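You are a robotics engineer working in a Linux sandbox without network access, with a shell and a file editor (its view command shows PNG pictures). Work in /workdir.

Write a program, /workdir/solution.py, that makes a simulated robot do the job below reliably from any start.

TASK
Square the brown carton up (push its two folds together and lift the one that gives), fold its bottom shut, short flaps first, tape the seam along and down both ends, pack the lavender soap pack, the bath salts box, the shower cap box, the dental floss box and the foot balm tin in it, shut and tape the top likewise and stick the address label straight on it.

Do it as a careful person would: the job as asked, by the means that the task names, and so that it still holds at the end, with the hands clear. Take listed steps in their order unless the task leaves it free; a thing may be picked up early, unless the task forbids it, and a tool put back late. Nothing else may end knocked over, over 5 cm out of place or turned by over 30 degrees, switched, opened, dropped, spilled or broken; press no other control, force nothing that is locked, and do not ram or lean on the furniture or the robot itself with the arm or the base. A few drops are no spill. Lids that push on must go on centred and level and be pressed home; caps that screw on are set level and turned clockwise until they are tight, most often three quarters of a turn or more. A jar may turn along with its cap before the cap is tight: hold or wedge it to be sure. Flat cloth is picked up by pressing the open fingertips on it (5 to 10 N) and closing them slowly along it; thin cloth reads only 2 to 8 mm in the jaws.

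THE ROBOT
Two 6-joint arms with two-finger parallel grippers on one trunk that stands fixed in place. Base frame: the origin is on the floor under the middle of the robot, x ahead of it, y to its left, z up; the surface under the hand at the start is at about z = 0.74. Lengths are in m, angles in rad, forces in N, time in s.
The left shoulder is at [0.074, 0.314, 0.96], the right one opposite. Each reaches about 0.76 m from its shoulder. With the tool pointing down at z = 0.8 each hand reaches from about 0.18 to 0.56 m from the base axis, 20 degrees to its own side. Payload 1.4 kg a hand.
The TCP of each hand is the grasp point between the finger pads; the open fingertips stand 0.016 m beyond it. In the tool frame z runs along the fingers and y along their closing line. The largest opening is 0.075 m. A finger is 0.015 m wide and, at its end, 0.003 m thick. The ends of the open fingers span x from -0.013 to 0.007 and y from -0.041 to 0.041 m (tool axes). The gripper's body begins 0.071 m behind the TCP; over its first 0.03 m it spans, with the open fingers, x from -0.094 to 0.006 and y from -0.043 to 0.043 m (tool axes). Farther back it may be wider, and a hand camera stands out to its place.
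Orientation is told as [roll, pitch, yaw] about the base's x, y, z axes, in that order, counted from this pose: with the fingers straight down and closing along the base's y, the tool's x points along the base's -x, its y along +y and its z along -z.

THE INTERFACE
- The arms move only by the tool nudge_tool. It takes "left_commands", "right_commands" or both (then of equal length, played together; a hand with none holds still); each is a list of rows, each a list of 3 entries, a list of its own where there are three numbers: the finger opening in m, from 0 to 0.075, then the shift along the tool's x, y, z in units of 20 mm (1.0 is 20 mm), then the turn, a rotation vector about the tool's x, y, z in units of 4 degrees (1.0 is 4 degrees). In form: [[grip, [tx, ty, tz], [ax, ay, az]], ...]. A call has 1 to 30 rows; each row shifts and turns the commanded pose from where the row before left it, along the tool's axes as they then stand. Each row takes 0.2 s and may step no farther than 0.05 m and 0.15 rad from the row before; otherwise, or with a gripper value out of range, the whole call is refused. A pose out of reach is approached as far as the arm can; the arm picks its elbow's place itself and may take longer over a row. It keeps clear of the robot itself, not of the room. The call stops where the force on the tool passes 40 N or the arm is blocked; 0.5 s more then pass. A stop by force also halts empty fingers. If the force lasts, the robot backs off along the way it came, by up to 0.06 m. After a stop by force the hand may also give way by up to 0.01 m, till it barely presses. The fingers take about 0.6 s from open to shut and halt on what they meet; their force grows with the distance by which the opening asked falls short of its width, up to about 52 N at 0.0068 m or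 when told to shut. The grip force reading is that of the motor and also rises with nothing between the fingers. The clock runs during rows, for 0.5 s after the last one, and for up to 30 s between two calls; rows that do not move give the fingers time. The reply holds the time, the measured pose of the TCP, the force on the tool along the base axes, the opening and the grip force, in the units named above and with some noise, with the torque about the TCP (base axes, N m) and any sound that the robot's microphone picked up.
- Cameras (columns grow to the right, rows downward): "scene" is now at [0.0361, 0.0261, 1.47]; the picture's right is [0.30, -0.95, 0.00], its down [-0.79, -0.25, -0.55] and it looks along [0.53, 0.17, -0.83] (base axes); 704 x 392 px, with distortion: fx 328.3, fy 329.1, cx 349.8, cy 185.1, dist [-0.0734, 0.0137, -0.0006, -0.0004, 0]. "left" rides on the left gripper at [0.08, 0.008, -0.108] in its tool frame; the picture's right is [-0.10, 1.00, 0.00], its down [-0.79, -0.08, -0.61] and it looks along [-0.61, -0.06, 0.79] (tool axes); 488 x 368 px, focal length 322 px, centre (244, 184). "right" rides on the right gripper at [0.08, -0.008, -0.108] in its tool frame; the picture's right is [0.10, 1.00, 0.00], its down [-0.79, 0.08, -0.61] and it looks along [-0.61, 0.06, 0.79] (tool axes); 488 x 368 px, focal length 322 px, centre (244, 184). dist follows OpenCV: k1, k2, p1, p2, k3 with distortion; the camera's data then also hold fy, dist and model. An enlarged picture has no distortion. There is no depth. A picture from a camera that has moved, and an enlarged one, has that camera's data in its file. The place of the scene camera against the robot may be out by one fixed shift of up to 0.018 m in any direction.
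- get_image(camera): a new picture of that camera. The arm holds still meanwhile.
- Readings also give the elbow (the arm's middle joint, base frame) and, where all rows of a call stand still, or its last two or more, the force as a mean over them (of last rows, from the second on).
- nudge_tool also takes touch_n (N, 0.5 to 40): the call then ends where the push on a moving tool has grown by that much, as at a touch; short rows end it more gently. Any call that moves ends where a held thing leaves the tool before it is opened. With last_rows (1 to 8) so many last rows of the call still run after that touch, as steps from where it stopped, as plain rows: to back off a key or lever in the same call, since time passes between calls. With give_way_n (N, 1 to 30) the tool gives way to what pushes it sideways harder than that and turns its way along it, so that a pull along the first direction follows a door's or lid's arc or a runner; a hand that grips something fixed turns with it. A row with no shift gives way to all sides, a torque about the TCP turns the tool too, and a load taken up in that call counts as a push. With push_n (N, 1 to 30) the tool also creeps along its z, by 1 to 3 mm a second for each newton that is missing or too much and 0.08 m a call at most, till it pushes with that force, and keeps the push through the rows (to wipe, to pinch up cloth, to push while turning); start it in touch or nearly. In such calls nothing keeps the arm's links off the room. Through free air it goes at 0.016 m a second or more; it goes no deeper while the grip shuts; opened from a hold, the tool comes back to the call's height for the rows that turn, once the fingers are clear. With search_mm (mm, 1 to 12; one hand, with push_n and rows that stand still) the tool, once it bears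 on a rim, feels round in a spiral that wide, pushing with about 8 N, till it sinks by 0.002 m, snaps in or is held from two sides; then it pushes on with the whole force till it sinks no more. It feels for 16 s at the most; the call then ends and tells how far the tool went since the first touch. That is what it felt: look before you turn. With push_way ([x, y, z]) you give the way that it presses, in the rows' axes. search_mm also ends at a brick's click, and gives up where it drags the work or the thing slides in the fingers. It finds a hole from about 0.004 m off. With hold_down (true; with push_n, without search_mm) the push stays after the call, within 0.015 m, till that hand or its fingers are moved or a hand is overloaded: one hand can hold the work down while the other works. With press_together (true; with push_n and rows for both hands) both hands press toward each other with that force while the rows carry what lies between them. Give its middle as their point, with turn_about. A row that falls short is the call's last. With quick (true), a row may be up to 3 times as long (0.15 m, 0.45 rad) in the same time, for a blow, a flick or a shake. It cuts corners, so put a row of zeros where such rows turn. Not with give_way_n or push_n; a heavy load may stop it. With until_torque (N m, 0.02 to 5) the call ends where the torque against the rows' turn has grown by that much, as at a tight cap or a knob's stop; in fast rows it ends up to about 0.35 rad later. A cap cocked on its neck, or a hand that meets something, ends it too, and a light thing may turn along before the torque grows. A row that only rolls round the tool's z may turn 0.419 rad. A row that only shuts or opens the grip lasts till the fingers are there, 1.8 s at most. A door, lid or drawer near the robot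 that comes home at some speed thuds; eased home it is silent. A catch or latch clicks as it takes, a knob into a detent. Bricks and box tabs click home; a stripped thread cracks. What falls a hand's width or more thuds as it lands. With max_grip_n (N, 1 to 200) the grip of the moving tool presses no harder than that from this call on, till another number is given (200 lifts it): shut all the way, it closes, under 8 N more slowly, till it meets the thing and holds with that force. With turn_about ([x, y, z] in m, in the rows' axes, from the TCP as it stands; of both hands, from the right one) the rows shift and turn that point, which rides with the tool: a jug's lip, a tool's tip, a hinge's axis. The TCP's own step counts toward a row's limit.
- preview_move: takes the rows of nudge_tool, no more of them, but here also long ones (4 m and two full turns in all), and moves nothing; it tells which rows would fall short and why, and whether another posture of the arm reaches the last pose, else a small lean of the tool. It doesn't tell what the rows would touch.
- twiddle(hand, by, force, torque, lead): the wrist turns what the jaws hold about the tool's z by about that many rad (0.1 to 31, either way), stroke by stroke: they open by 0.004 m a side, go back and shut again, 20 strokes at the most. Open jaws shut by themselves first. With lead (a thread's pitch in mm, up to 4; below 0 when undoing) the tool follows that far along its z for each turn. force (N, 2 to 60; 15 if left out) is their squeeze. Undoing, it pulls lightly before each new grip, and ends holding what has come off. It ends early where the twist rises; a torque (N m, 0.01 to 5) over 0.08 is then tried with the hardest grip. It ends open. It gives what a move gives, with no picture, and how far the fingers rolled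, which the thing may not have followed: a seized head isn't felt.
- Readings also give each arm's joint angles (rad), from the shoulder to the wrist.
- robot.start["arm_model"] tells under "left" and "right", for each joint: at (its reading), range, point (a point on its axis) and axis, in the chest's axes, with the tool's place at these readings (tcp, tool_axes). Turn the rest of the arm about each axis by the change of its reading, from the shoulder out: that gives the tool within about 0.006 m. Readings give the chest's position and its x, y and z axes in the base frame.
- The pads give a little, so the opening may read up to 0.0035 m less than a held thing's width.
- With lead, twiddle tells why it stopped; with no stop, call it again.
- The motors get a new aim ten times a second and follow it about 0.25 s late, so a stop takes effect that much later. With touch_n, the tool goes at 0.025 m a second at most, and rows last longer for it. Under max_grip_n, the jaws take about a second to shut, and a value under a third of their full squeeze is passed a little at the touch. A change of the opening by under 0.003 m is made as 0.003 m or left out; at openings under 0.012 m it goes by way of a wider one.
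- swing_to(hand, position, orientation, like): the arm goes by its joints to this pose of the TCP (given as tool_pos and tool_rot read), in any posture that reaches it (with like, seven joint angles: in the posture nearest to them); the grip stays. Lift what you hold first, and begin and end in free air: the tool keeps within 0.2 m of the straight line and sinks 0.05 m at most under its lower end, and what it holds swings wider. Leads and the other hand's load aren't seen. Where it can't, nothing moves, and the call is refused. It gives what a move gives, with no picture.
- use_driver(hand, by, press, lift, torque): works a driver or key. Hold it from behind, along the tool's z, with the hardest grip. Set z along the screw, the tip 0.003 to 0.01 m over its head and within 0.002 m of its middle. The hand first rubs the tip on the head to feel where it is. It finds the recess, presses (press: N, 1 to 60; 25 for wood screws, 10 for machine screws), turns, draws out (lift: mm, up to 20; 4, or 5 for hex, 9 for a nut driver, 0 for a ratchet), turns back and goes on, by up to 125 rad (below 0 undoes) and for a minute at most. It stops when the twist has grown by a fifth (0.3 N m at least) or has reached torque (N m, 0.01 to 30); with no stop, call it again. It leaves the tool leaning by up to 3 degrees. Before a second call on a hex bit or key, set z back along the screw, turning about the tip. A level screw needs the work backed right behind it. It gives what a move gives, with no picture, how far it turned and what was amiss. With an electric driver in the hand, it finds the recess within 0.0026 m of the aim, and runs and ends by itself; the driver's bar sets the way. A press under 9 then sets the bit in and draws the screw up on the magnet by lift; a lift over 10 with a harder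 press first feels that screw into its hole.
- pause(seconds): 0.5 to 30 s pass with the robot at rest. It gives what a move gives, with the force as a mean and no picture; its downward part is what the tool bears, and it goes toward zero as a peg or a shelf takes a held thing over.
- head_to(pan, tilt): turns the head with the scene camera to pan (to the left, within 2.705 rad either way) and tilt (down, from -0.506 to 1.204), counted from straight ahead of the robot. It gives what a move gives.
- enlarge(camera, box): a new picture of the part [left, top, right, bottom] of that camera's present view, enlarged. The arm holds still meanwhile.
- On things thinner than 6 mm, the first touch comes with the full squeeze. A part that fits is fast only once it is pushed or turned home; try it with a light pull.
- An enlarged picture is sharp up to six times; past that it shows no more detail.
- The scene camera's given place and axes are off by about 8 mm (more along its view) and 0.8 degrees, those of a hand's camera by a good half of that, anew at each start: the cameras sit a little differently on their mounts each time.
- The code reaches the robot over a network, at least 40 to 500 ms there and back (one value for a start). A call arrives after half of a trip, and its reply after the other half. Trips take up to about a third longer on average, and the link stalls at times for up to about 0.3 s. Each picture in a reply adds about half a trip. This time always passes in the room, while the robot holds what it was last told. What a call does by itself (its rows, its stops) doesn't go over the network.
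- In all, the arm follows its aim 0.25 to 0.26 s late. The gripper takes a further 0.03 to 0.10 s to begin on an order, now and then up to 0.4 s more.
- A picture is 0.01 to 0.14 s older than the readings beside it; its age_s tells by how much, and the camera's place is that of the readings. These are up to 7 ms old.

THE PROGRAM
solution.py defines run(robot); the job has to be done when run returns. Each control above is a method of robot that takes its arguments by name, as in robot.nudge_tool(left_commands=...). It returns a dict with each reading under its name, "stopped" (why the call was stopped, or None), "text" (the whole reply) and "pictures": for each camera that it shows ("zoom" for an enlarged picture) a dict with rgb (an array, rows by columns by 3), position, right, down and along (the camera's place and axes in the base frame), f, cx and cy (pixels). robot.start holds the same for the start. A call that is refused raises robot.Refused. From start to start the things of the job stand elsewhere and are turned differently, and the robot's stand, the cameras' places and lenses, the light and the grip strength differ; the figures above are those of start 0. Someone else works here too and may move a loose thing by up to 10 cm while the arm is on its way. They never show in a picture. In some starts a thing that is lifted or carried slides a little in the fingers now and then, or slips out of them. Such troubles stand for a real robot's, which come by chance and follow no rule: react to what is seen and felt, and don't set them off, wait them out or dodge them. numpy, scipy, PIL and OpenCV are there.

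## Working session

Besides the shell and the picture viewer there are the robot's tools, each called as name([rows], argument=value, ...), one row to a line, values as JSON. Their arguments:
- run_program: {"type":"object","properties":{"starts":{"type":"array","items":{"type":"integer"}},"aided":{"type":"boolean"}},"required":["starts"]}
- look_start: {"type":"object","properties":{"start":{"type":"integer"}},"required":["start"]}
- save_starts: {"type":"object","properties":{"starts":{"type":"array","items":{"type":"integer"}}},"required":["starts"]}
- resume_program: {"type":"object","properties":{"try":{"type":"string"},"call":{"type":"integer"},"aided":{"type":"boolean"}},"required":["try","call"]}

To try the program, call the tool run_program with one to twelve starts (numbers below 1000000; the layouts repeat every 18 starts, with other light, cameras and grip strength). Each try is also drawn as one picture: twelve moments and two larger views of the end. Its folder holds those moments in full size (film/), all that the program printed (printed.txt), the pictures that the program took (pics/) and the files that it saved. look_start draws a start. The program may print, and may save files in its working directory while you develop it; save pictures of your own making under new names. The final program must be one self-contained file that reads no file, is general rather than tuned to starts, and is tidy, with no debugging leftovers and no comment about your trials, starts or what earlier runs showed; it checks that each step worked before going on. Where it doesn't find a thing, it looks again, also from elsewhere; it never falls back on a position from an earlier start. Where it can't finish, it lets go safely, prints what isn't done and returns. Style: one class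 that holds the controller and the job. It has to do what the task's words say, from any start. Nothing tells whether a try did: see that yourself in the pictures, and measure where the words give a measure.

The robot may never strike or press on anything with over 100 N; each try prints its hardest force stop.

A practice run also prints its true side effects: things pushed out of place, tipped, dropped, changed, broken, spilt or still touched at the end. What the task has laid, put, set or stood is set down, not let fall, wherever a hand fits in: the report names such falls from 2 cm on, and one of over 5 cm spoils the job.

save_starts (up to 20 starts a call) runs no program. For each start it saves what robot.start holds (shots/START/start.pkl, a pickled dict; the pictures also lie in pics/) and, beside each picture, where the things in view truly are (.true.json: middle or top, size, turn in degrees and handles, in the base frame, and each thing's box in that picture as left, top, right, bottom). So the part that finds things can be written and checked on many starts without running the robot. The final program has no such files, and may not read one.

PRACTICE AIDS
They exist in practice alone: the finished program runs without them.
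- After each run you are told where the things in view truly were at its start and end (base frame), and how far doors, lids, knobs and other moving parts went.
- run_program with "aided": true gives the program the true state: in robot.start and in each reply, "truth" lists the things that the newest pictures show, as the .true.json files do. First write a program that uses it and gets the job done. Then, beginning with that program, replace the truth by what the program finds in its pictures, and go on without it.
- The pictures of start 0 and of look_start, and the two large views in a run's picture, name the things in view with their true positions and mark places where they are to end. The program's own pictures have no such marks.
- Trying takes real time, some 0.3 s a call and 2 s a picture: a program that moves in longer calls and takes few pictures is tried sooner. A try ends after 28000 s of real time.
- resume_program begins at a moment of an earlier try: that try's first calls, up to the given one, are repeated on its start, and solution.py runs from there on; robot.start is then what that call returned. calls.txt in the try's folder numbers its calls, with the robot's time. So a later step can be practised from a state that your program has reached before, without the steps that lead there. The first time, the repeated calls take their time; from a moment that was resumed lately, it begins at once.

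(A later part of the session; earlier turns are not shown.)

```bash
cd /workdir && cat src/f_tape.py src/w_job.py src/x_dev.py
```

```text
    # ---------------------------------------------------------------- carrying things

    def take(self, hand, name, grasp, opening):
        """Comes down on a thing that lies on the table, grips it and lifts it."""
        self.travel(hand, raised(self.things[name] @ grasp, 0.075), opening)
        if not self.still_there(name, hand):
            raise Trouble(f'the {name} has been moved')
        goal = self.things[name] @ grasp
        self.follow(hand, raised(goal, vec(0.06, 0.045, 0.03, 0.018, 0.009, 0.003, 0)))
        self.grip(hand, 0, max_grip_n=GOODS_GRIP if name in GOODS else 200)
        self.carried[hand] = name, grasp, max(self.state[hand + '_grip_width'], 0.019)
        self.check_grip(hand)
        del self.room[name]
        self.held[hand] = balls_of(name, grasp)
        self.load[hand] = np.r_[Z, 0, 0, 0] if name in GOODS else np.r_[3.4 * Z, apply(inv(grasp), (0.02, 0, 0.028))]
        self.move(hand, raised(goal, 0.08), 0.015)
        self.check_grip(hand)

    def holding(self, hand):
        name, _, width = self.carried[hand]
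        return width - (0.012 if name in GOODS else 0.002) < self.state[hand + '_grip_width'] < (0.072 if name in GOODS else 0.026)

    def check_grip(self, hand):
        if not self.holding(hand):
            raise Trouble(f'the {self.carried[hand][0]} is not between the fingers')

    def release(self, hand, opening):
        self.grip(hand, opening)
        self.carried[hand] = self.held[hand] = self.load[hand] = None

    def lay(self, hand, spot):
        """Sets what the hand carries down on the table."""
        name, grasp, _ = self.carried[hand]
        self.travel(hand, raised(spot @ grasp, 0.05))
        self.move(hand, raised(spot @ grasp, 0.002), 0.01)
        self.load[hand] = None
        self.move(hand, spot @ grasp)
        self.check_grip(hand)
        self.release(hand, min(self.state[hand + '_grip_width'] + 0.038, OPEN))
        self.put(name, spot)
        self.move(hand, raised(spot @ grasp, 0.08))

    # ---------------------------------------------------------------- the tape gun

    def carrying_rate(self, spot, along, tilt):
        ways = joined(*(raised(T @ carrying(along, tilt), vec(0, 0.08)) for T in (self.things['gun'], spot)))
        room = self.rate('right', ways, ('tips', 'gun'), opening=0.06, other=False)
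        return np.minimum(room, 0.018) - (0.1 * np.abs(along + 0.062) + 1e-4 * np.abs(tilt - 20))[:, 0]

    def move_gun(self, spot):
        """Takes the gun to another place on the table and makes sure that it lies there."""
        choice, rate = self.search(lambda *choice: self.carrying_rate(spot, *choice), CARRYING_RANGES)
        print('!carry', np.round(choice, 3), r1([rate]))
        self.take('right', 'gun', carrying(*choice), 0.06)
        self.lay('right', spot)
        self.park('right')
        change = inv(spot) @ self.find('gun')
        if np.linalg.norm(place(change)) > 0.025 or abs(yaw_of(change)) > 12:
            raise Trouble('the tape gun does not lie where it should')

    def turning_place(self):
        """A free place where the gun can be laid down with the one grasp and taken with the other."""
        carton, = placed(self.carton, [self.hull()])

        def rating(x, y, yaw, *choice):
            spot = flat_pose(x, y, yaw)
            points = apply(spot, GUN_BALLS[:, :3])
            room = np.min([self.rate('right', raised(spot @ TAPING, vec(0, 0.08)), ('tips', 'gun'), opening=0.06, other=False),
                           self.free_space(points, ('gun',)) - 0.02, self.on_table(points).min((-1, -2)) - 0.02,
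                           block_distance(carton, points).min((-1, -2)) - 0.02], 0)
            return np.minimum(room, 0.018) + self.carrying_rate(spot, *choice) - 0.05 * points[..., 1].max((-1, -2))

        choice, rate = self.search(rating, [(0.25, 0.65), (-0.7, -0.25), (-130, 130)] + CARRYING_RANGES, 0.05)
        print('!park', np.round(choice, 3), r1([rate]))
        return flat_pose(*choice[:3])

    def taping_poses(self, carton, press_x, press_tilt, hold_x, azimuth, tilt, spin):
        """The seam, and where the left hand first presses the flaps shut and later holds the carton down."""
        seam = seam_of(carton)
        return seam, pressing(seam, press_x, 0, 0, press_tilt), pressing(seam, hold_x, 0.052, azimuth, tilt, spin)

    def taping_rate(self, carton, first, second, change_x, third, fourth, last, *left):
        seam, press, hold = self.taping_poses(carton, *left)
        box = [block((-0.1135, -0.0785, -0.2), (0.1135, 0.0785, 0), seam)]
        keys = [(0.15, -TAIL, first)] * 2 + [(ROLLED, 0.02, first), (0.105, 0.012, second), (change_x, 0.012, third),
                                             (-0.1135, 0.012, fourth), (-ROLLED, -LAST_TAIL, last),
                                             (-ROLLED - 0.015, -LAST_TAIL, CUTTING)]
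        gun = gun_at(seam, *glide(keys, (1, 1, 1, 2, 3, 1, 2))) @ TAPING
        presses, holds = raised(press, vec(0, 0.07)), joined(hold, lifted(hold))
        options = dict(ignore=('gun',), opening=HANDLE_WIDTH, held=balls_of('gun', TAPING))
        holding = inverse('left', holds)[0]
        room = np.min([self.rate('left', joined(presses, holds), ('tips', 'gun'), -SHUTTING * Z, opening=0.05,
                                 other=False, more=box),
                       self.rate('right', gun[:, :5], other=inverse('left', press)[0], **options),
                       self.rate('right', gun[:, 4:5], other=holding[:, 1:], **options),
                       self.rate('right', gun[:, 4:], other=holding[:, :1], **options),
                       self.rate('right', gun[:, 7:9], push=roller_push(seam, vec(-2, 5), vec(-7, -2)), other=False,
                                 **options)], 0)
        if not self.packed:
            corners = [self.corner_rate('right', carton @ spun(Y, 180), wall, end) for wall in (FRONT, BACK) for end in (-1, 1)]
            room = np.minimum(room, np.max(corners, 0) + 0.004)
        awkward = 0.2 * np.maximum(0.43 - carton[..., 0, 3], 0) + 5e-4 * np.maximum(np.abs(wrap(yaw_of(carton) + 47, 180)) - 18, 0)
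        return np.minimum(room, 0.016) - (awkward + 3e-5 * (left[1] + left[4] + np.abs(first - 92))
                                          + 1e-5 * (np.abs(first - second) + np.abs(second - third)))[:, 0]

    def roller(self, seam):
        return apply(inv(seam) @ self.tool('right') @ inv(TAPING), ROLLER)

    def roll(self, seam, point, pitch, push, steered):
        """Takes the roller on to a point in the seam's frame with a push. It is steered across the seam and one more way."""
        start, goal = self.rolling[:7], np.r_[point, push, pitch]
        stages = int(np.ceil(max(*np.abs(goal - start) / np.r_[[0.012] * 3, [1.5] * 3, 7], 1)))
        steered = Y + np.abs(steered)
        for stage in range(1, stages + 1):
            miss = self.rolling[:3] - self.roller(seam)
            trim = self.rolling[7:] * np.where(steered + (np.abs(push) < 2), 1, 0.75) + 0.6 * steered * np.clip(miss, -0.012, 0.012)
            aim = np.r_[start + (goal - start) * stage / stages, np.clip(trim, -0.04, 0.04)]
            values, self.rolling = np.linspace(self.rolling, aim, 4)[1:], aim
            poses = gun_at(seam @ pose(values[:, :3] + values[:, 7:]), 0, 0, values[:, 6]) @ TAPING
            self.follow('right', poses, 0, roller_push(seam, values[:, 3], values[:, 5]))
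            self.rollrep(seam)

    def round_corner(self, seam, corner, way, inward):
        """Rolls gently along one face till the roller has gone round its end, and gives the roller's place then."""
        pitch, level = self.rolling[6], self.roller(seam) @ inward
        for _ in range(22):
            sunk = self.roller(seam) @ inward - level
            if sunk > 0.018:
                rest = corner + ROLLER_RADIUS * way + inward * ((self.roller(seam) - corner) @ inward)
                self.rolling[7:] += self.rolling[:3] - rest
                self.rolling[:3] = rest
                return rest
            step = 0.004 * way if sunk < 0.005 else 0.002 * way + 0.003 * inward
            self.roll(seam, self.rolling[:3] + step, pitch, 2.4 * inward - 1.2 * way * (sunk > 0.011), way * (sunk < 0.005))
        raise Trouble('the tape gun does not get round the corner')

    def tape(self):
        """Presses the long flaps shut and runs one strip of tape up the one end, along the seam and down the other."""
        first, second, change_x, third, fourth, last, *left = self.arrange(self.taping_rate, TAPING_RANGES, 0.005)
        seam, press, hold = self.taping_poses(self.carton, *left)
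        self.park('left')
        self.take('right', 'gun', TAPING, 0.06)
        self.travel('left', raised(press, 0.07), 0.068)
        self.move('left', raised(press, 0.048), 0.01)
        self.play({'left': [self.steps('left', [raised(press, 0.048 * (1 - k))], 0.068 - 0.034 * k,
                                       -Z * min(SHUTTING, 2 + 26 * k))[0] for k in np.linspace(0, 1, 14)]})
        rest, self.flaps[UPPER, ::2] = self.flaps[UPPER, ::2].clip(50), 90
        self.survey([self.scene_picture(place(self.carton), 0.22), self.hand_picture('left')], (0.008, 0.008, 0))
        seam, _, hold = self.taping_poses(self.carton, *left)
        self.flaps[UPPER, ::2] = rest
        self.rep('shut',0)
        self.travel('right', gun_at(seam, 0.15, -TAIL, first) @ TAPING)
        self.run_tape(seam, hold, first, second, change_x, third, fourth, last)
        self.ease_off('left')
        self.park('left')
        self.lay('right', self.things['gun'])
        self.look_over()
        if not self.taped():
            raise Trouble('the tape does not cover the seam')

    def taped(self):
        """Tells whether the whole seam is more deeply coloured than the bare card beside it."""
        seam = seam_of(self.carton)
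        picture = self.scene_picture(place(seam), 0.16)
        points = vec(np.linspace(-0.1, 0.1, 21)[:, None], vec(-0.01, 0.01, -0.05, 0.05), 0)
        saturation = sample(colours(picture['rgb'])[1], project(picture, apply(seam, points)))
        print('!taped', r1(saturation[:, :2].min(1) / np.median(saturation[:, 2:]), 10))
        return (saturation[:, :2] > 1.3 * np.median(saturation[:, 2:])).mean() > 0.9

    def run_tape(self, seam, hold, first, second, change_x, third, fourth, last):
        corner, top = (ROLLED - ROLLER_RADIUS) * X, ROLLER_RADIUS * Z
        self.rolling = np.r_[0.15, 0, -TAIL, 0, 0, 0, first, 0, 0, 0]
        self.roll(seam, (ROLLED + 0.002, 0, -TAIL), first, 0 * X, X + Z)
        self.roll(seam, (ROLLED, 0, -TAIL), first, -5 * X, Z)
        self.roll(seam, (ROLLED, 0, -0.026), first, -5 * X, Z)
        self.roll(seam, (ROLLED, 0, -0.016), first, -2.4 * X, Z)
        point = self.round_corner(seam, corner, Z, -X)
        self.roll(seam, point - 0.016 * X, second, -6 * Z, X)
        self.roll(seam, top + change_x * X, third, -6 * Z, X)
        self.flaps[UPPER, ::2] = 90
        self.ease_off('left')
        self.travel('left', lifted(hold), HOLD_OPENING)
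        self.press_on('left', hold)
        self.rep('hold',0)
        self.roll(seam, top - 0.08 * X, fourth, -6 * Z, X)
        self.roll(seam, top - 0.094 * X, fourth, -2.4 * Z, X)
        point = self.round_corner(seam, -corner, -X, -Z)
        self.roll(seam, point - 0.012 * Z, fourth, 5 * X, Z)
        end = vec(-ROLLED, 0, -LAST_TAIL)
        self.roll(seam, end, last, 5 * X, Z)
        for pitch in np.arange(last + 6, CUTTING, 5):
            self.roll(seam, end, pitch, 5 * X, Z)
            if 'snap' in self.state['text']:
                break
        self.roll(seam, end, pitch, 0 * X, Z)
        self.roll(seam, end - 0.024 * X, pitch, 0 * X, Z)
        self.move('right', raised(self.aimed('right'), 0.1), 0.012)
        self.rep('cut',0)

    # ---------------------------------------------------------------- the job

    def let_go(self):
        """Sets down what the hands carry, opens them and takes them clear."""
        taken = [carried[0] for carried in self.carried.values() if carried]
        for hand in HANDS:
            with suppress(Trouble, self.robot.Refused):
                if self.carried[hand] and self.holding(hand):
                    self.lay(hand, self.things[self.carried[hand][0]])
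                self.release(hand, min(self.state[hand + '_grip_width'] + 0.022, OPEN))
                if self.clearance(hand, self.aim[hand], more=self.panels()) < 0.02:
                    ways = [self.aimed(hand) @ moved(0, 0, -0.05), raised(self.aimed(hand), 0.05)]
                    self.move(hand, max(ways, key=lambda T: min(inverse(hand, T)[1], 0)), 0.012)
                self.park(hand)
        if self.shear != FLAT:
            with suppress(Trouble):
                self.look_over(4, 10)
        for name in taken:
            with suppress(Trouble):
                if name not in GOODS or not self.lies_in_carton(name):
                    self.find(name)

    def shutting(self, end, peak):
        return [(f'folding the short flaps of the {end}', self.fold_short_flaps, peak),
                (f'folding the front flap of the {end}', self.crease, FRONT),
                (f'folding the back flap of the {end}', self.crease, BACK), (f'taping the {end}', self.tape)]

    def work(self):
        """Does the steps in their order. A step that goes wrong is tried again."""
        steps = [('finding the things', self.look_round),
                 ('laying the tape gun ready', lambda: self.move_gun(self.turning_place())),
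                 ('squaring the carton up', self.square_up), *self.shutting('bottom', 150),
                 ('turning the carton over', self.turn_over),
                 *((f'packing the {name}', self.pack, name) for row in ROWS for name in row), *self.shutting('top', 138),
                 ('laying the label on', self.stick_label), ('pressing the label', self.press_label),
                 ('putting the tape gun back', lambda: self.move_gun(self.gun_home))]
        for number, (name, step, *arguments) in enumerate(steps):
            if self.dstep(number, name): continue
            for _ in range(5):
                try:
                    step(*arguments)
                    break
                except (Trouble, self.robot.Refused) as trouble:
                    reason = trouble
                    self.dtrouble(trouble)
                    self.let_go()
            else:
                print(f'Not done, because {reason}:', ', '.join(name for name, *_ in steps[number:]))
                return
        print('The carton is packed, taped and labelled.')
    # dev helpers
    def truth(s,name):
        for t in s.state.get('truth',[]):
            if t['name']==name: return t
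    def dfound(s,name,p):
        t=s.truth({'carton':'brown carton','gun':'blue tape gun','label':'address label'}.get(name,name));F=s.things[name];e=''
        if t:
            G=flat_pose(*t['centre'][:2],t['yaw']);G=G@moved(.075,0,0) if name=='carton' else G@spun(Z,90) if name=='label' else G
            e=r1(place(F)[:2]-place(G)[:2])+[round(wrap(yaw_of(F)-yaw_of(G),180 if name in GOODS else 360))]
        print('found',name.split()[0],(p['hand'] or 's')[0],r1(F[:2,3])+[round(yaw_of(F))],e,round(s.misfit*1e3))
    def dstep(s,n,name):
        if n<getattr(s,'dfirst',0): return True
        if n>LAST: raise Stop()
        s.dfirst=n;s.dn=0
        if n: s.dsave('s%d'%n)
        print('\n#',n,name,'t=%d'%s.state['clock'],'cpu=%d'%time.process_time())
    def dtrouble(s,t):
        import traceback
        print('? step',s.dfirst,str(t)[:150],*[f'{f.name}:{f.lineno}' for f in traceback.extract_tb(t.__traceback__)[1:]][:4]);s.dn+=1
        if s.overview is not None: s.scene_picture()
        if s.dn>=TRIES: raise Stop()
    def angles(s):
        out=[]
        for t in s.state.get('truth',[]):
            if 'now' in t and abs(t['now'])>=3 and abs(t['now']-90)>=3 and 'back wall' not in t['name']: out.append(''.join(w[0] for w in t['name'].split()[2:]).upper()+'=%g'%t['now'])
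            if t['name']=='brown carton': out.append(f"C{r1(t['centre'])}y{t['yaw']:g}t{t['tilt']}".replace(' ',''))
        return ' '.join(sorted(out))
    def dsave(s,tag):
        d={k:v for k,v in s.__dict__.items() if k not in('robot','state')}
        d['overview']={k:(v if k in('f','cx','cy','pose','given','hand') else np.zeros((392,704,0))) for k,v in d['overview'].items()}
        s.state.update(s.robot.pause(seconds=.5));d['_clock']=s.state['clock']
        pickle.dump(d,open(tag+'.pkl','wb'))
    def dcheck(s):
        (c,r),(d,t)=[arm_balls(h,inverse(h,s.command[h])[0],s.opening[h]) for h in HANDS]
        g=ball_gap(c,r,d,t)
        m=min(inverse(h,s.command[h])[1] for h in HANDS)
        p=min((block_distance(o,a[4:])-b[4:]).min() for o in s.room['robot'] for a,b in((c,r),(d,t)))
        f=sys._getframe()
        while f.f_back and f.f_code.co_name in('dcheck','play','move','follow'):f=f.f_back
        if g<.012 or m<.012 or p<.008: print('!cmdgap',r1([g,m,p]),f.f_code.co_name,f.f_lineno)
    def dwatch(s):
        W=s.__dict__.setdefault('dw',{});f=sys._getframe(2);names=[]
        while f and f.f_code.co_name not in('work','go','run'):
            if f.f_code.co_name not in('play','move','follow','<lambda>'): names.append(f'{f.f_code.co_name}:{f.f_lineno}')
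            f=f.f_back
        who=' '.join(names[:3]);mine=[c[0] for c in s.carried.values() if c]
        for t in s.state.get('truth',[]):
            n=t['name']
            if 'centre' not in t or 'now' in t or 'inside' in n or 'plug' in n: continue
            v=np.r_[np.array(t['centre'])*1e3,t.get('yaw',0),t.get('tilt',0)];d=v-W.setdefault(n,v);d[3]=wrap(d[3])
            if np.abs(d).max()>3:
                W[n]=v
                busy=any(w.split(':')[0] in('tip_over','carry','drag','slide_flat','square_up') for w in names[:2]) and not who.startswith('travel')
                if any(m in n for m in mine) or busy and ('carton' in n or n in s.packed): continue
                print('MOVED',n,r1(d,1),who)
    def dload(s):
        import base64
        s.load=dict.fromkeys(HANDS);s.__dict__.update(pickle.loads(base64.b64decode(STATE)))
    def rollrep(s,S):
        RP=apply(inv(TAPING),ROLLER);L=inv(S)@s.tool('right')@inv(TAPING)
        print('[',*r1(s.roller(S)),'t',*r1(s.rolling[7:]),s.state.get('text','').partition('heard:')[2].split('\n')[0],end=']')
    def rep(s,t,w=.22,P=None,C=None):
        C=s.carton if C is None else C
        if w: s.scene_picture(place(C) if P is None else P,w)
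        print(t,*[f"{h[0]}{r1(apply(inv(C),s.tip(h)))}F{r1(s.force(h)@C[:3,:3],1)}w{s.state[h+'_grip_width']*1e3:.1f}".replace(' ','') for h in HANDS],s.angles(),s.state['stopped'][:60] if s.state.get('stopped') else '')

import pickle,json,time,sys,builtins
LOG=[]
def print(*a,end='\n',**k):
    t=' '.join(map(str,a))+end;LOG.append(t)
    if QUIET<2 or t.lstrip()[:1] in '?NT': builtins.print(t,end='')
QUIET=0
LAST,TRIES=99,4
class Stop(Exception): pass
def go(robot):
    s=resume(robot) if 'STATE' in globals() else Packer(robot)
    try: s.work()
    except Stop: pass
    finally: open('log.txt','w').write(''.join(LOG))
    return s
np.set_printoptions(precision=4,suppress=True,linewidth=170)
def r1(a,k=1e3): return [int(round(float(x)*k)) for x in np.ravel(a)]
def resume(robot):
    s=Packer.__new__(Packer);s.robot=robot;s.state=dict(robot.start);s.random=np.random.default_rng(0);s.dload();return s
```

```bash
cd /workdir && cat src/g_pack.py src/h_label.py; cat mk.sh; cat e.py; cat dryall.sh; cat lg.sh
```

```text
    # ---------------------------------------------------------------- packing the goods

    def stowing_rate(self, carton, size, spot, along, tilt, *way):
        """The room that the left hand has as it sets one of the goods down in the carton."""
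        walls = placed(carton, [block((-half, -0.06, -0.05), (half, 0, HINGE[i % 2] + FLAP), wall_frame(90.0, i))
                                for i, half in enumerate([LENGTH / 2, WIDTH / 2] * 2)])
        things, (middle, half) = way_in(carton, size, spot, vec(0, 0.12, 0.3, 0.6, 1), *way), box_of(size)
        poses, options = things @ goods_grasp(size, along, tilt), dict(opening=size[1] + 0.01, other=False)
        room = np.min([self.rate('left', poses, {'table', *GOODS}, more=walls, **options),
                       self.rate('left', poses[:, :2], set(self.room), more=placed(carton, self.packed.values()), **options) + 0.004]
                      + [block_distance(wall, apply(things @ middle, CORNERS * half)).min((-1, -2)) + 0.002 for wall in walls], 0)
        return np.minimum(room, 0.012) - 5e-5 * (np.abs(way[0]) + np.abs(way[1]) + 2 * np.abs(way[2]) + 0.2 * np.abs(way[5]))[:, 0]

    def packing_rate(self, carton, side=None):
        """How well the carton stands for the left arm, with a given side (or either) of it away from that arm."""
        way = place(carton) - vec(0.06, 0.3, 0)
        turn = yaw_of(carton) + 90 * (side or 1) - np.arctan2(way[..., 1], way[..., 0]) / DEG
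        askew, rim = np.abs(wrap(turn, 360 if side else 180)), rim_of(carton, vec(0.114, 0.079, 0.05))
        apart = [0.1 * (block_distance(self.room[name][0], rim).min(-1) - 0.02) for name in GOODS if name in self.room]
        reach = np.abs(np.hypot(way[..., 0], way[..., 1]) - 0.475)
        return np.min([0.0005 * (22 - askew), 0.01 - 0.2 * np.maximum(reach - 0.055, 0)] + apart, 0).ravel()

    def picking_rate(self, name, thing, grasp, opening):
        return self.rate('left', raised(thing @ grasp, vec(0, 0.04, 0.08)), ('table', name), opening=opening, other=False,
                         more=self.panels()[:8])

    def shift(self, name):
        """Takes one of the goods in whatever way there is room for, and sets it down where there is more."""
        size, thing = GOODS[name], self.things[name]
        step, carton = 90 if size[0] < 0.065 else 180, placed(self.carton, [self.hull()])[0]

        def rating(turn, askew, tilt, x, y, yaw):
            spot, grasp = flat_pose(x, y, yaw), spun(Z, askew) @ turned_grasp(name, turn, 0, tilt, step)
            points = apply(spot, box_points(size))
            there = np.min([self.picking_rate(name, spot, grasp, OPEN),
                            self.picking_rate(name, spot, turned_grasp(name, 0, 0, 25), OPEN),
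                            self.free_space(points, (name,)) - 0.01, block_distance(carton, points).min((-1, -2)) - 0.02,
                            self.on_table(points).min((-1, -2)) - 0.01], 0)
            return (np.minimum(self.picking_rate(name, thing, grasp, OPEN), there).clip(None, 0.015) + 0.2 * there.clip(None, 0.03)
                    - (3e-4 * np.abs(askew) + 2e-5 * np.abs(tilt))[:, 0])

        (turn, askew, tilt, *spot), rate = self.search(
            rating, [(-180, 180), (-15, 15), (-30, 62), (0.25, 0.55), (0, 0.6), (-180, 180)], 0.015)
        print('!shift', name, r1([turn, askew, tilt], 1), np.round(spot, 2), r1([rate]))
        self.demand(rate, f'take the {name}')
        self.take('left', name, spun(Z, askew) @ turned_grasp(name, turn, 0, tilt, step), OPEN)
        self.lay('left', flat_pose(*spot))
        self.park('left')

    def pack(self, name):
        """Packs a thing in the row along the wall that lies away from the left arm. Each row has a wall of its own."""
        if name in self.packed:
            return
        row = next(row for row in ROWS if name in row)
        side = next((np.sign(T[1, 3]) * (1 if other in row else -1) for other, (T, _) in self.packed.items()), None)
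        self.arrange(lambda carton, spare: self.packing_rate(carton + 0 * spare[..., None, None], side), [(0, 1)], 0.004,
                     360 if side else 180)
        size, spot, opening = GOODS[name], row[name], min(GOODS[name][1] + 0.024, OPEN)

        def rating(turn, along, tilt, *way):
            picking = self.picking_rate(name, self.things[name], turned_grasp(name, turn, along, tilt), opening)
            stowing = self.stowing_rate(self.carton, size, spot, along, tilt, *way)
            return np.minimum(stowing, picking - 0.004) + 0.05 * np.minimum(picking, 0.025)

        for attempt in range(3):
            self.find(name)
            (turn, along, tilt, *way), rate = self.search(rating, [(-180, 180)] + PACKING_RANGES, 0.005)
            print('!pack', name, np.round([turn, along, tilt, *way], 2), r1([rate]))
            if rate > 0.003 - 0.004 * attempt or attempt == 2:
                break
            self.shift(name)
        self.demand(rate, f'pack the {name}')
        self.take('left', name, turned_grasp(name, turn, along, tilt), opening)
        shares = np.r_[np.linspace(1, 0.2, 9), 0.13, 0.08, 0.04, 0.015, 0, -0.005]
        poses = way_in(self.carton, size, spot, shares, *way) @ goods_grasp(size, along, tilt)
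        self.travel('left', poses[0])
        self.check_grip('left')
        self.follow('left', poses)
        self.rep('down', 0, C=floor_of(self.carton))
        self.load['left'] = None
        self.release('left', min(self.state['left_grip_width'] + 0.011, OPEN))
        self.follow('left', poses[-2::-1])
        if not self.lies_in_carton(name):
            self.find(name)
            raise Trouble(f'the {name} is not in the carton')

    def views_inside(self):
        self.park(*HANDS)
        yield self.scene_picture(place(self.carton), 0.18)
        for q in self.viewpoints('left', place(self.carton), 3, 20):
            self.travel('left', forward('left', q))
            yield self.hand_picture('left')

    def lies_in_carton(self, name):
        """Looks for a thing's colour on the carton's floor, and notes the thing as packed where it shows."""
        floor, (hue, spread, levels, _) = floor_of(self.carton), LOOKS[name]
        points = vec(np.arange(-0.11, 0.11, 0.002)[:, None], np.arange(-0.074, 0.075, 0.002), GOODS[name][2])
        for picture in self.views_inside():
            hues, saturation, _ = colours(picture['rgb'])
            alike = (np.abs(wrap(hues - hue)) < spread) * (saturation > levels[1]) * picture['clear']
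            seen = sample(alike, project(picture, apply(floor, points))) > 0.9
            t = self.truth(name); print('!in', picture['hand'], seen.sum(), seen.any() and r1(points[seen].mean(0)), t and (r1(apply(inv(floor),t['centre'])),t['yaw'],t['tilt']))
            if seen.sum() > 100:
                spot = floor @ moved(*points[seen].mean(0)[:2], 0)
                self.packed[name], = placed(inv(self.carton) @ spot, [box_of(GOODS[name])])
                self.weight += 0.5
                return True
        return False

    # ---------------------------------------------------------------- the address label

    def labelling_rate(self, carton, azimuth, side, picking, laying, turn):
        box = [block((-0.114, -0.079, -0.1), (0.114, 0.079, 0), seam_of(carton))]
        grip = raised(self.things['label'], FEEDER_TOP) @ label_grip(azimuth, side, picking, 0, 0.0002 * picking)
        way = label_place(carton, turn, azimuth) @ label_grip(azimuth, side, laying, vec(-0.03, 0), vec(0.11, 0.01))
        options = dict(opening=0.026, other=False, more=box)
        room = np.min([self.rate('right', grip @ moved(0, 0, vec(0, -0.02, -0.045)), ('label',), **options),
                       self.rate('right', grip, **options) + 0.004,
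                       self.rate('right', joined(way, way[:, 1:] @ moved(0, 0, -0.044)), opening=0.008, other=False, more=box)], 0)
        return np.minimum(room, 0.012) - (2e-5 * np.abs(azimuth) + 1e-4 * (picking + laying - 30))[:, 0]

    def stick_label(self):
        """Peels the label off its feeder by the free end, lays it on the carton from the far end on, and presses it."""
        self.find('label')
        azimuth, side, picking, laying, turn = self.arrange(self.labelling_rate, LABELLING_RANGES, 0.004)
        self.travel('right', forward('right', self.viewpoints('right', place(self.things['label']) + FEEDER_TOP * Z, 1)[0]))
        if not self.still_there('label', 'right'):
            raise Trouble('the label feeder has been moved')
        label, spot = raised(self.things['label'], FEEDER_TOP), label_place(self.carton, turn, azimuth)
        grip = label @ label_grip(azimuth, side, picking, 0, 0.0002 * picking)
        self.travel('right', grip @ moved(0, 0, -0.045), 0.026)
        self.follow('right', grip @ moved(0, 0, np.linspace(-0.04, 0, 6)))
        for _ in range(3):
            self.grip('right', 0, max_grip_n=200)
            self.rep('shut', .09, C=label)
            if self.state['right_grip_width'] < 0.001:
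                break
            self.grip('right', 0.026)
            self.move('right', pose(-0.005 * label[:3, 0]) @ self.aimed('right'))
        else:
            raise Trouble('the fingers catch the feeder')
        self.follow('right', label @ label_grip(azimuth, side, picking, vec(0.003, 0.008, 0.015, 0.02, 0.025, 0.03),
                                                vec(0.006, 0.015, 0.03, 0.05, 0.08, 0.12)))
        self.travel('right', spot @ label_grip(azimuth, side, laying, -0.03, 0.11))
        self.rep('over', .12, C=spot)
        for height in (0.085, 0.065, 0.045, 0.025, 0.011):
            back = np.sqrt(0.097 ** 2 - min(height, 0.08) ** 2) - 0.099
            self.move('right', spot @ label_grip(azimuth, side, laying, back, height), 0.004)
        self.move('right', self.aimed('right'), opening=0.008)
        self.move('right', self.aimed('right') @ moved(0, 0, -0.044), 0.003)
        self.move('right', raised(self.aimed('right'), 0.04))
        self.park('right')
        self.things['label on carton'] = self.labelled()

    def labelled(self):
        """The label's frame on the carton, by the white patch there."""
        seam = seam_of(self.carton)
        picture = self.scene_picture(place(seam), 0.16)
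        points = vec(np.arange(-0.11, 0.11, 0.001)[:, None], np.arange(-0.075, 0.075, 0.001), 0)
        _, saturation, light = (sample(part, project(picture, apply(seam, points))) for part in colours(picture['rgb']))
        white = ((saturation < 0.25) & (light > np.median(light))).astype(np.uint8)
        white = cv2.morphologyEx(white, cv2.MORPH_OPEN, np.ones((3, 3))) > 0
        if white.sum() < 2500:
            raise Trouble('the label is not on the carton')
        (x, y), (length, width), turn = cv2.minAreaRect(points[white][:, :2].astype(np.float32))
        turn = wrap(turn + 90 * (length < width), 180)
        print('!labelled', r1([x, y, length, width]), round(turn), self.truth('address label'))
        return seam @ moved(x, y, 0) @ spun(Z, turn)

    def press_label(self):
        """Presses the label on with both fingertips, dab by dab from its middle outward."""
        label = self.things['label on carton']

        def dab(along, tilt, turn):
            return label @ moved(along, 0, 0.001) @ spun(Z, 180 * (turn > 0)) @ leaning(0, tilt)

        def best(hand):
            def rating(tilt, turn):
                poses = raised(dab(vec(-0.05, 0.05, -0.05, 0.05), tilt, turn), vec(0, 0, 0.03, 0.03))
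                return np.minimum(self.rate(hand, poses, push=-10 * Z, opening=0.04), 0.015) - 1e-4 * np.abs(tilt[:, 0])

            return *self.search(rating, [(-35, 35), (-1, 1)]), hand

        choice, rate, hand = max(map(best, HANDS), key=lambda option: option[1])
        print('!dab', hand, r1(choice, 1), r1([rate]))
        self.travel(hand, raised(dab(0, *choice), 0.03), 0.04)
        for along in sorted(np.linspace(-0.05, 0.05, 9), key=abs):
            self.follow(hand, raised(dab(along, *choice), vec(0.014, 0.004, 0, 0, 0, 0, 0.014)),
                        push=np.outer(vec(0, 0, 0.5, 1, 1, 0, 0), -10 * Z))
        self.move(hand, raised(dab(along, *choice), 0.03))
        self.park(hand)
        if abs(wrap(yaw_of(self.labelled()) - yaw_of(self.carton), 180)) > 8:
            raise Trouble('the label is not straight')
#!/bin/bash
# mk.sh e.py [run tag]  : with run+tag embeds that saved state and prints the call to resume from
cd /workdir; cat src/[a-w]_*.py src/x_dev.py "$1" > solution.py
if [ -n "$2" ]; then python3 - "$2" "$3" <<'PY'
import sys,glob,base64,pickle,re
d=glob.glob('/workdir/runs/'+sys.argv[1]+'*')[0];f=glob.glob(d+'/**/'+sys.argv[2]+'.pkl',recursive=True)[0];b=open(f,'rb').read()
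open('/workdir/solution.py','a').write('\nSTATE=%r\n'%base64.b64encode(b))
c=pickle.loads(b)['_clock'];print(d,c,[l.strip()[:70] for l in open(d+'/calls.txt') if 'pause' in l and any(abs(float(x)-c)<.8 for x in re.findall(r'\d+\.\d+',l))])
PY
fi
python3 -m py_compile solution.py
TRIES=3;QUIET=2
def run(robot): s=go(robot)
#!/bin/bash
cd /workdir; cp solution.py /tmp/sol.py; echo ${@:-0 1 2 3 4 5 7 8 9 10 11 12 13 14 15 16 17} | tr ' ' '\n' | SOL=/tmp/sol.py xargs -P2 -n1 python3 dry.py -q > /tmp/dryall.txt 2>&1; sort -n -s /tmp/dryall.txt | cut -c1-330
#!/bin/bash
# lg.sh RUN[_startN] [from-step [to-step]] : log
f=$(ls -d /workdir/runs/$1* | head -1)/log.txt; sed -n "/^# ${2:-1} /,/^# ${3:-99} /p" $f | sed 's/0, 0, 0, 0\]/]/; s/ front \[.*//; s/, /,/g; s/  */ /g' | grep -v '^$' | grep -v "${X:-^flap\|^seen}" | cut -c1-${W:-200}
```

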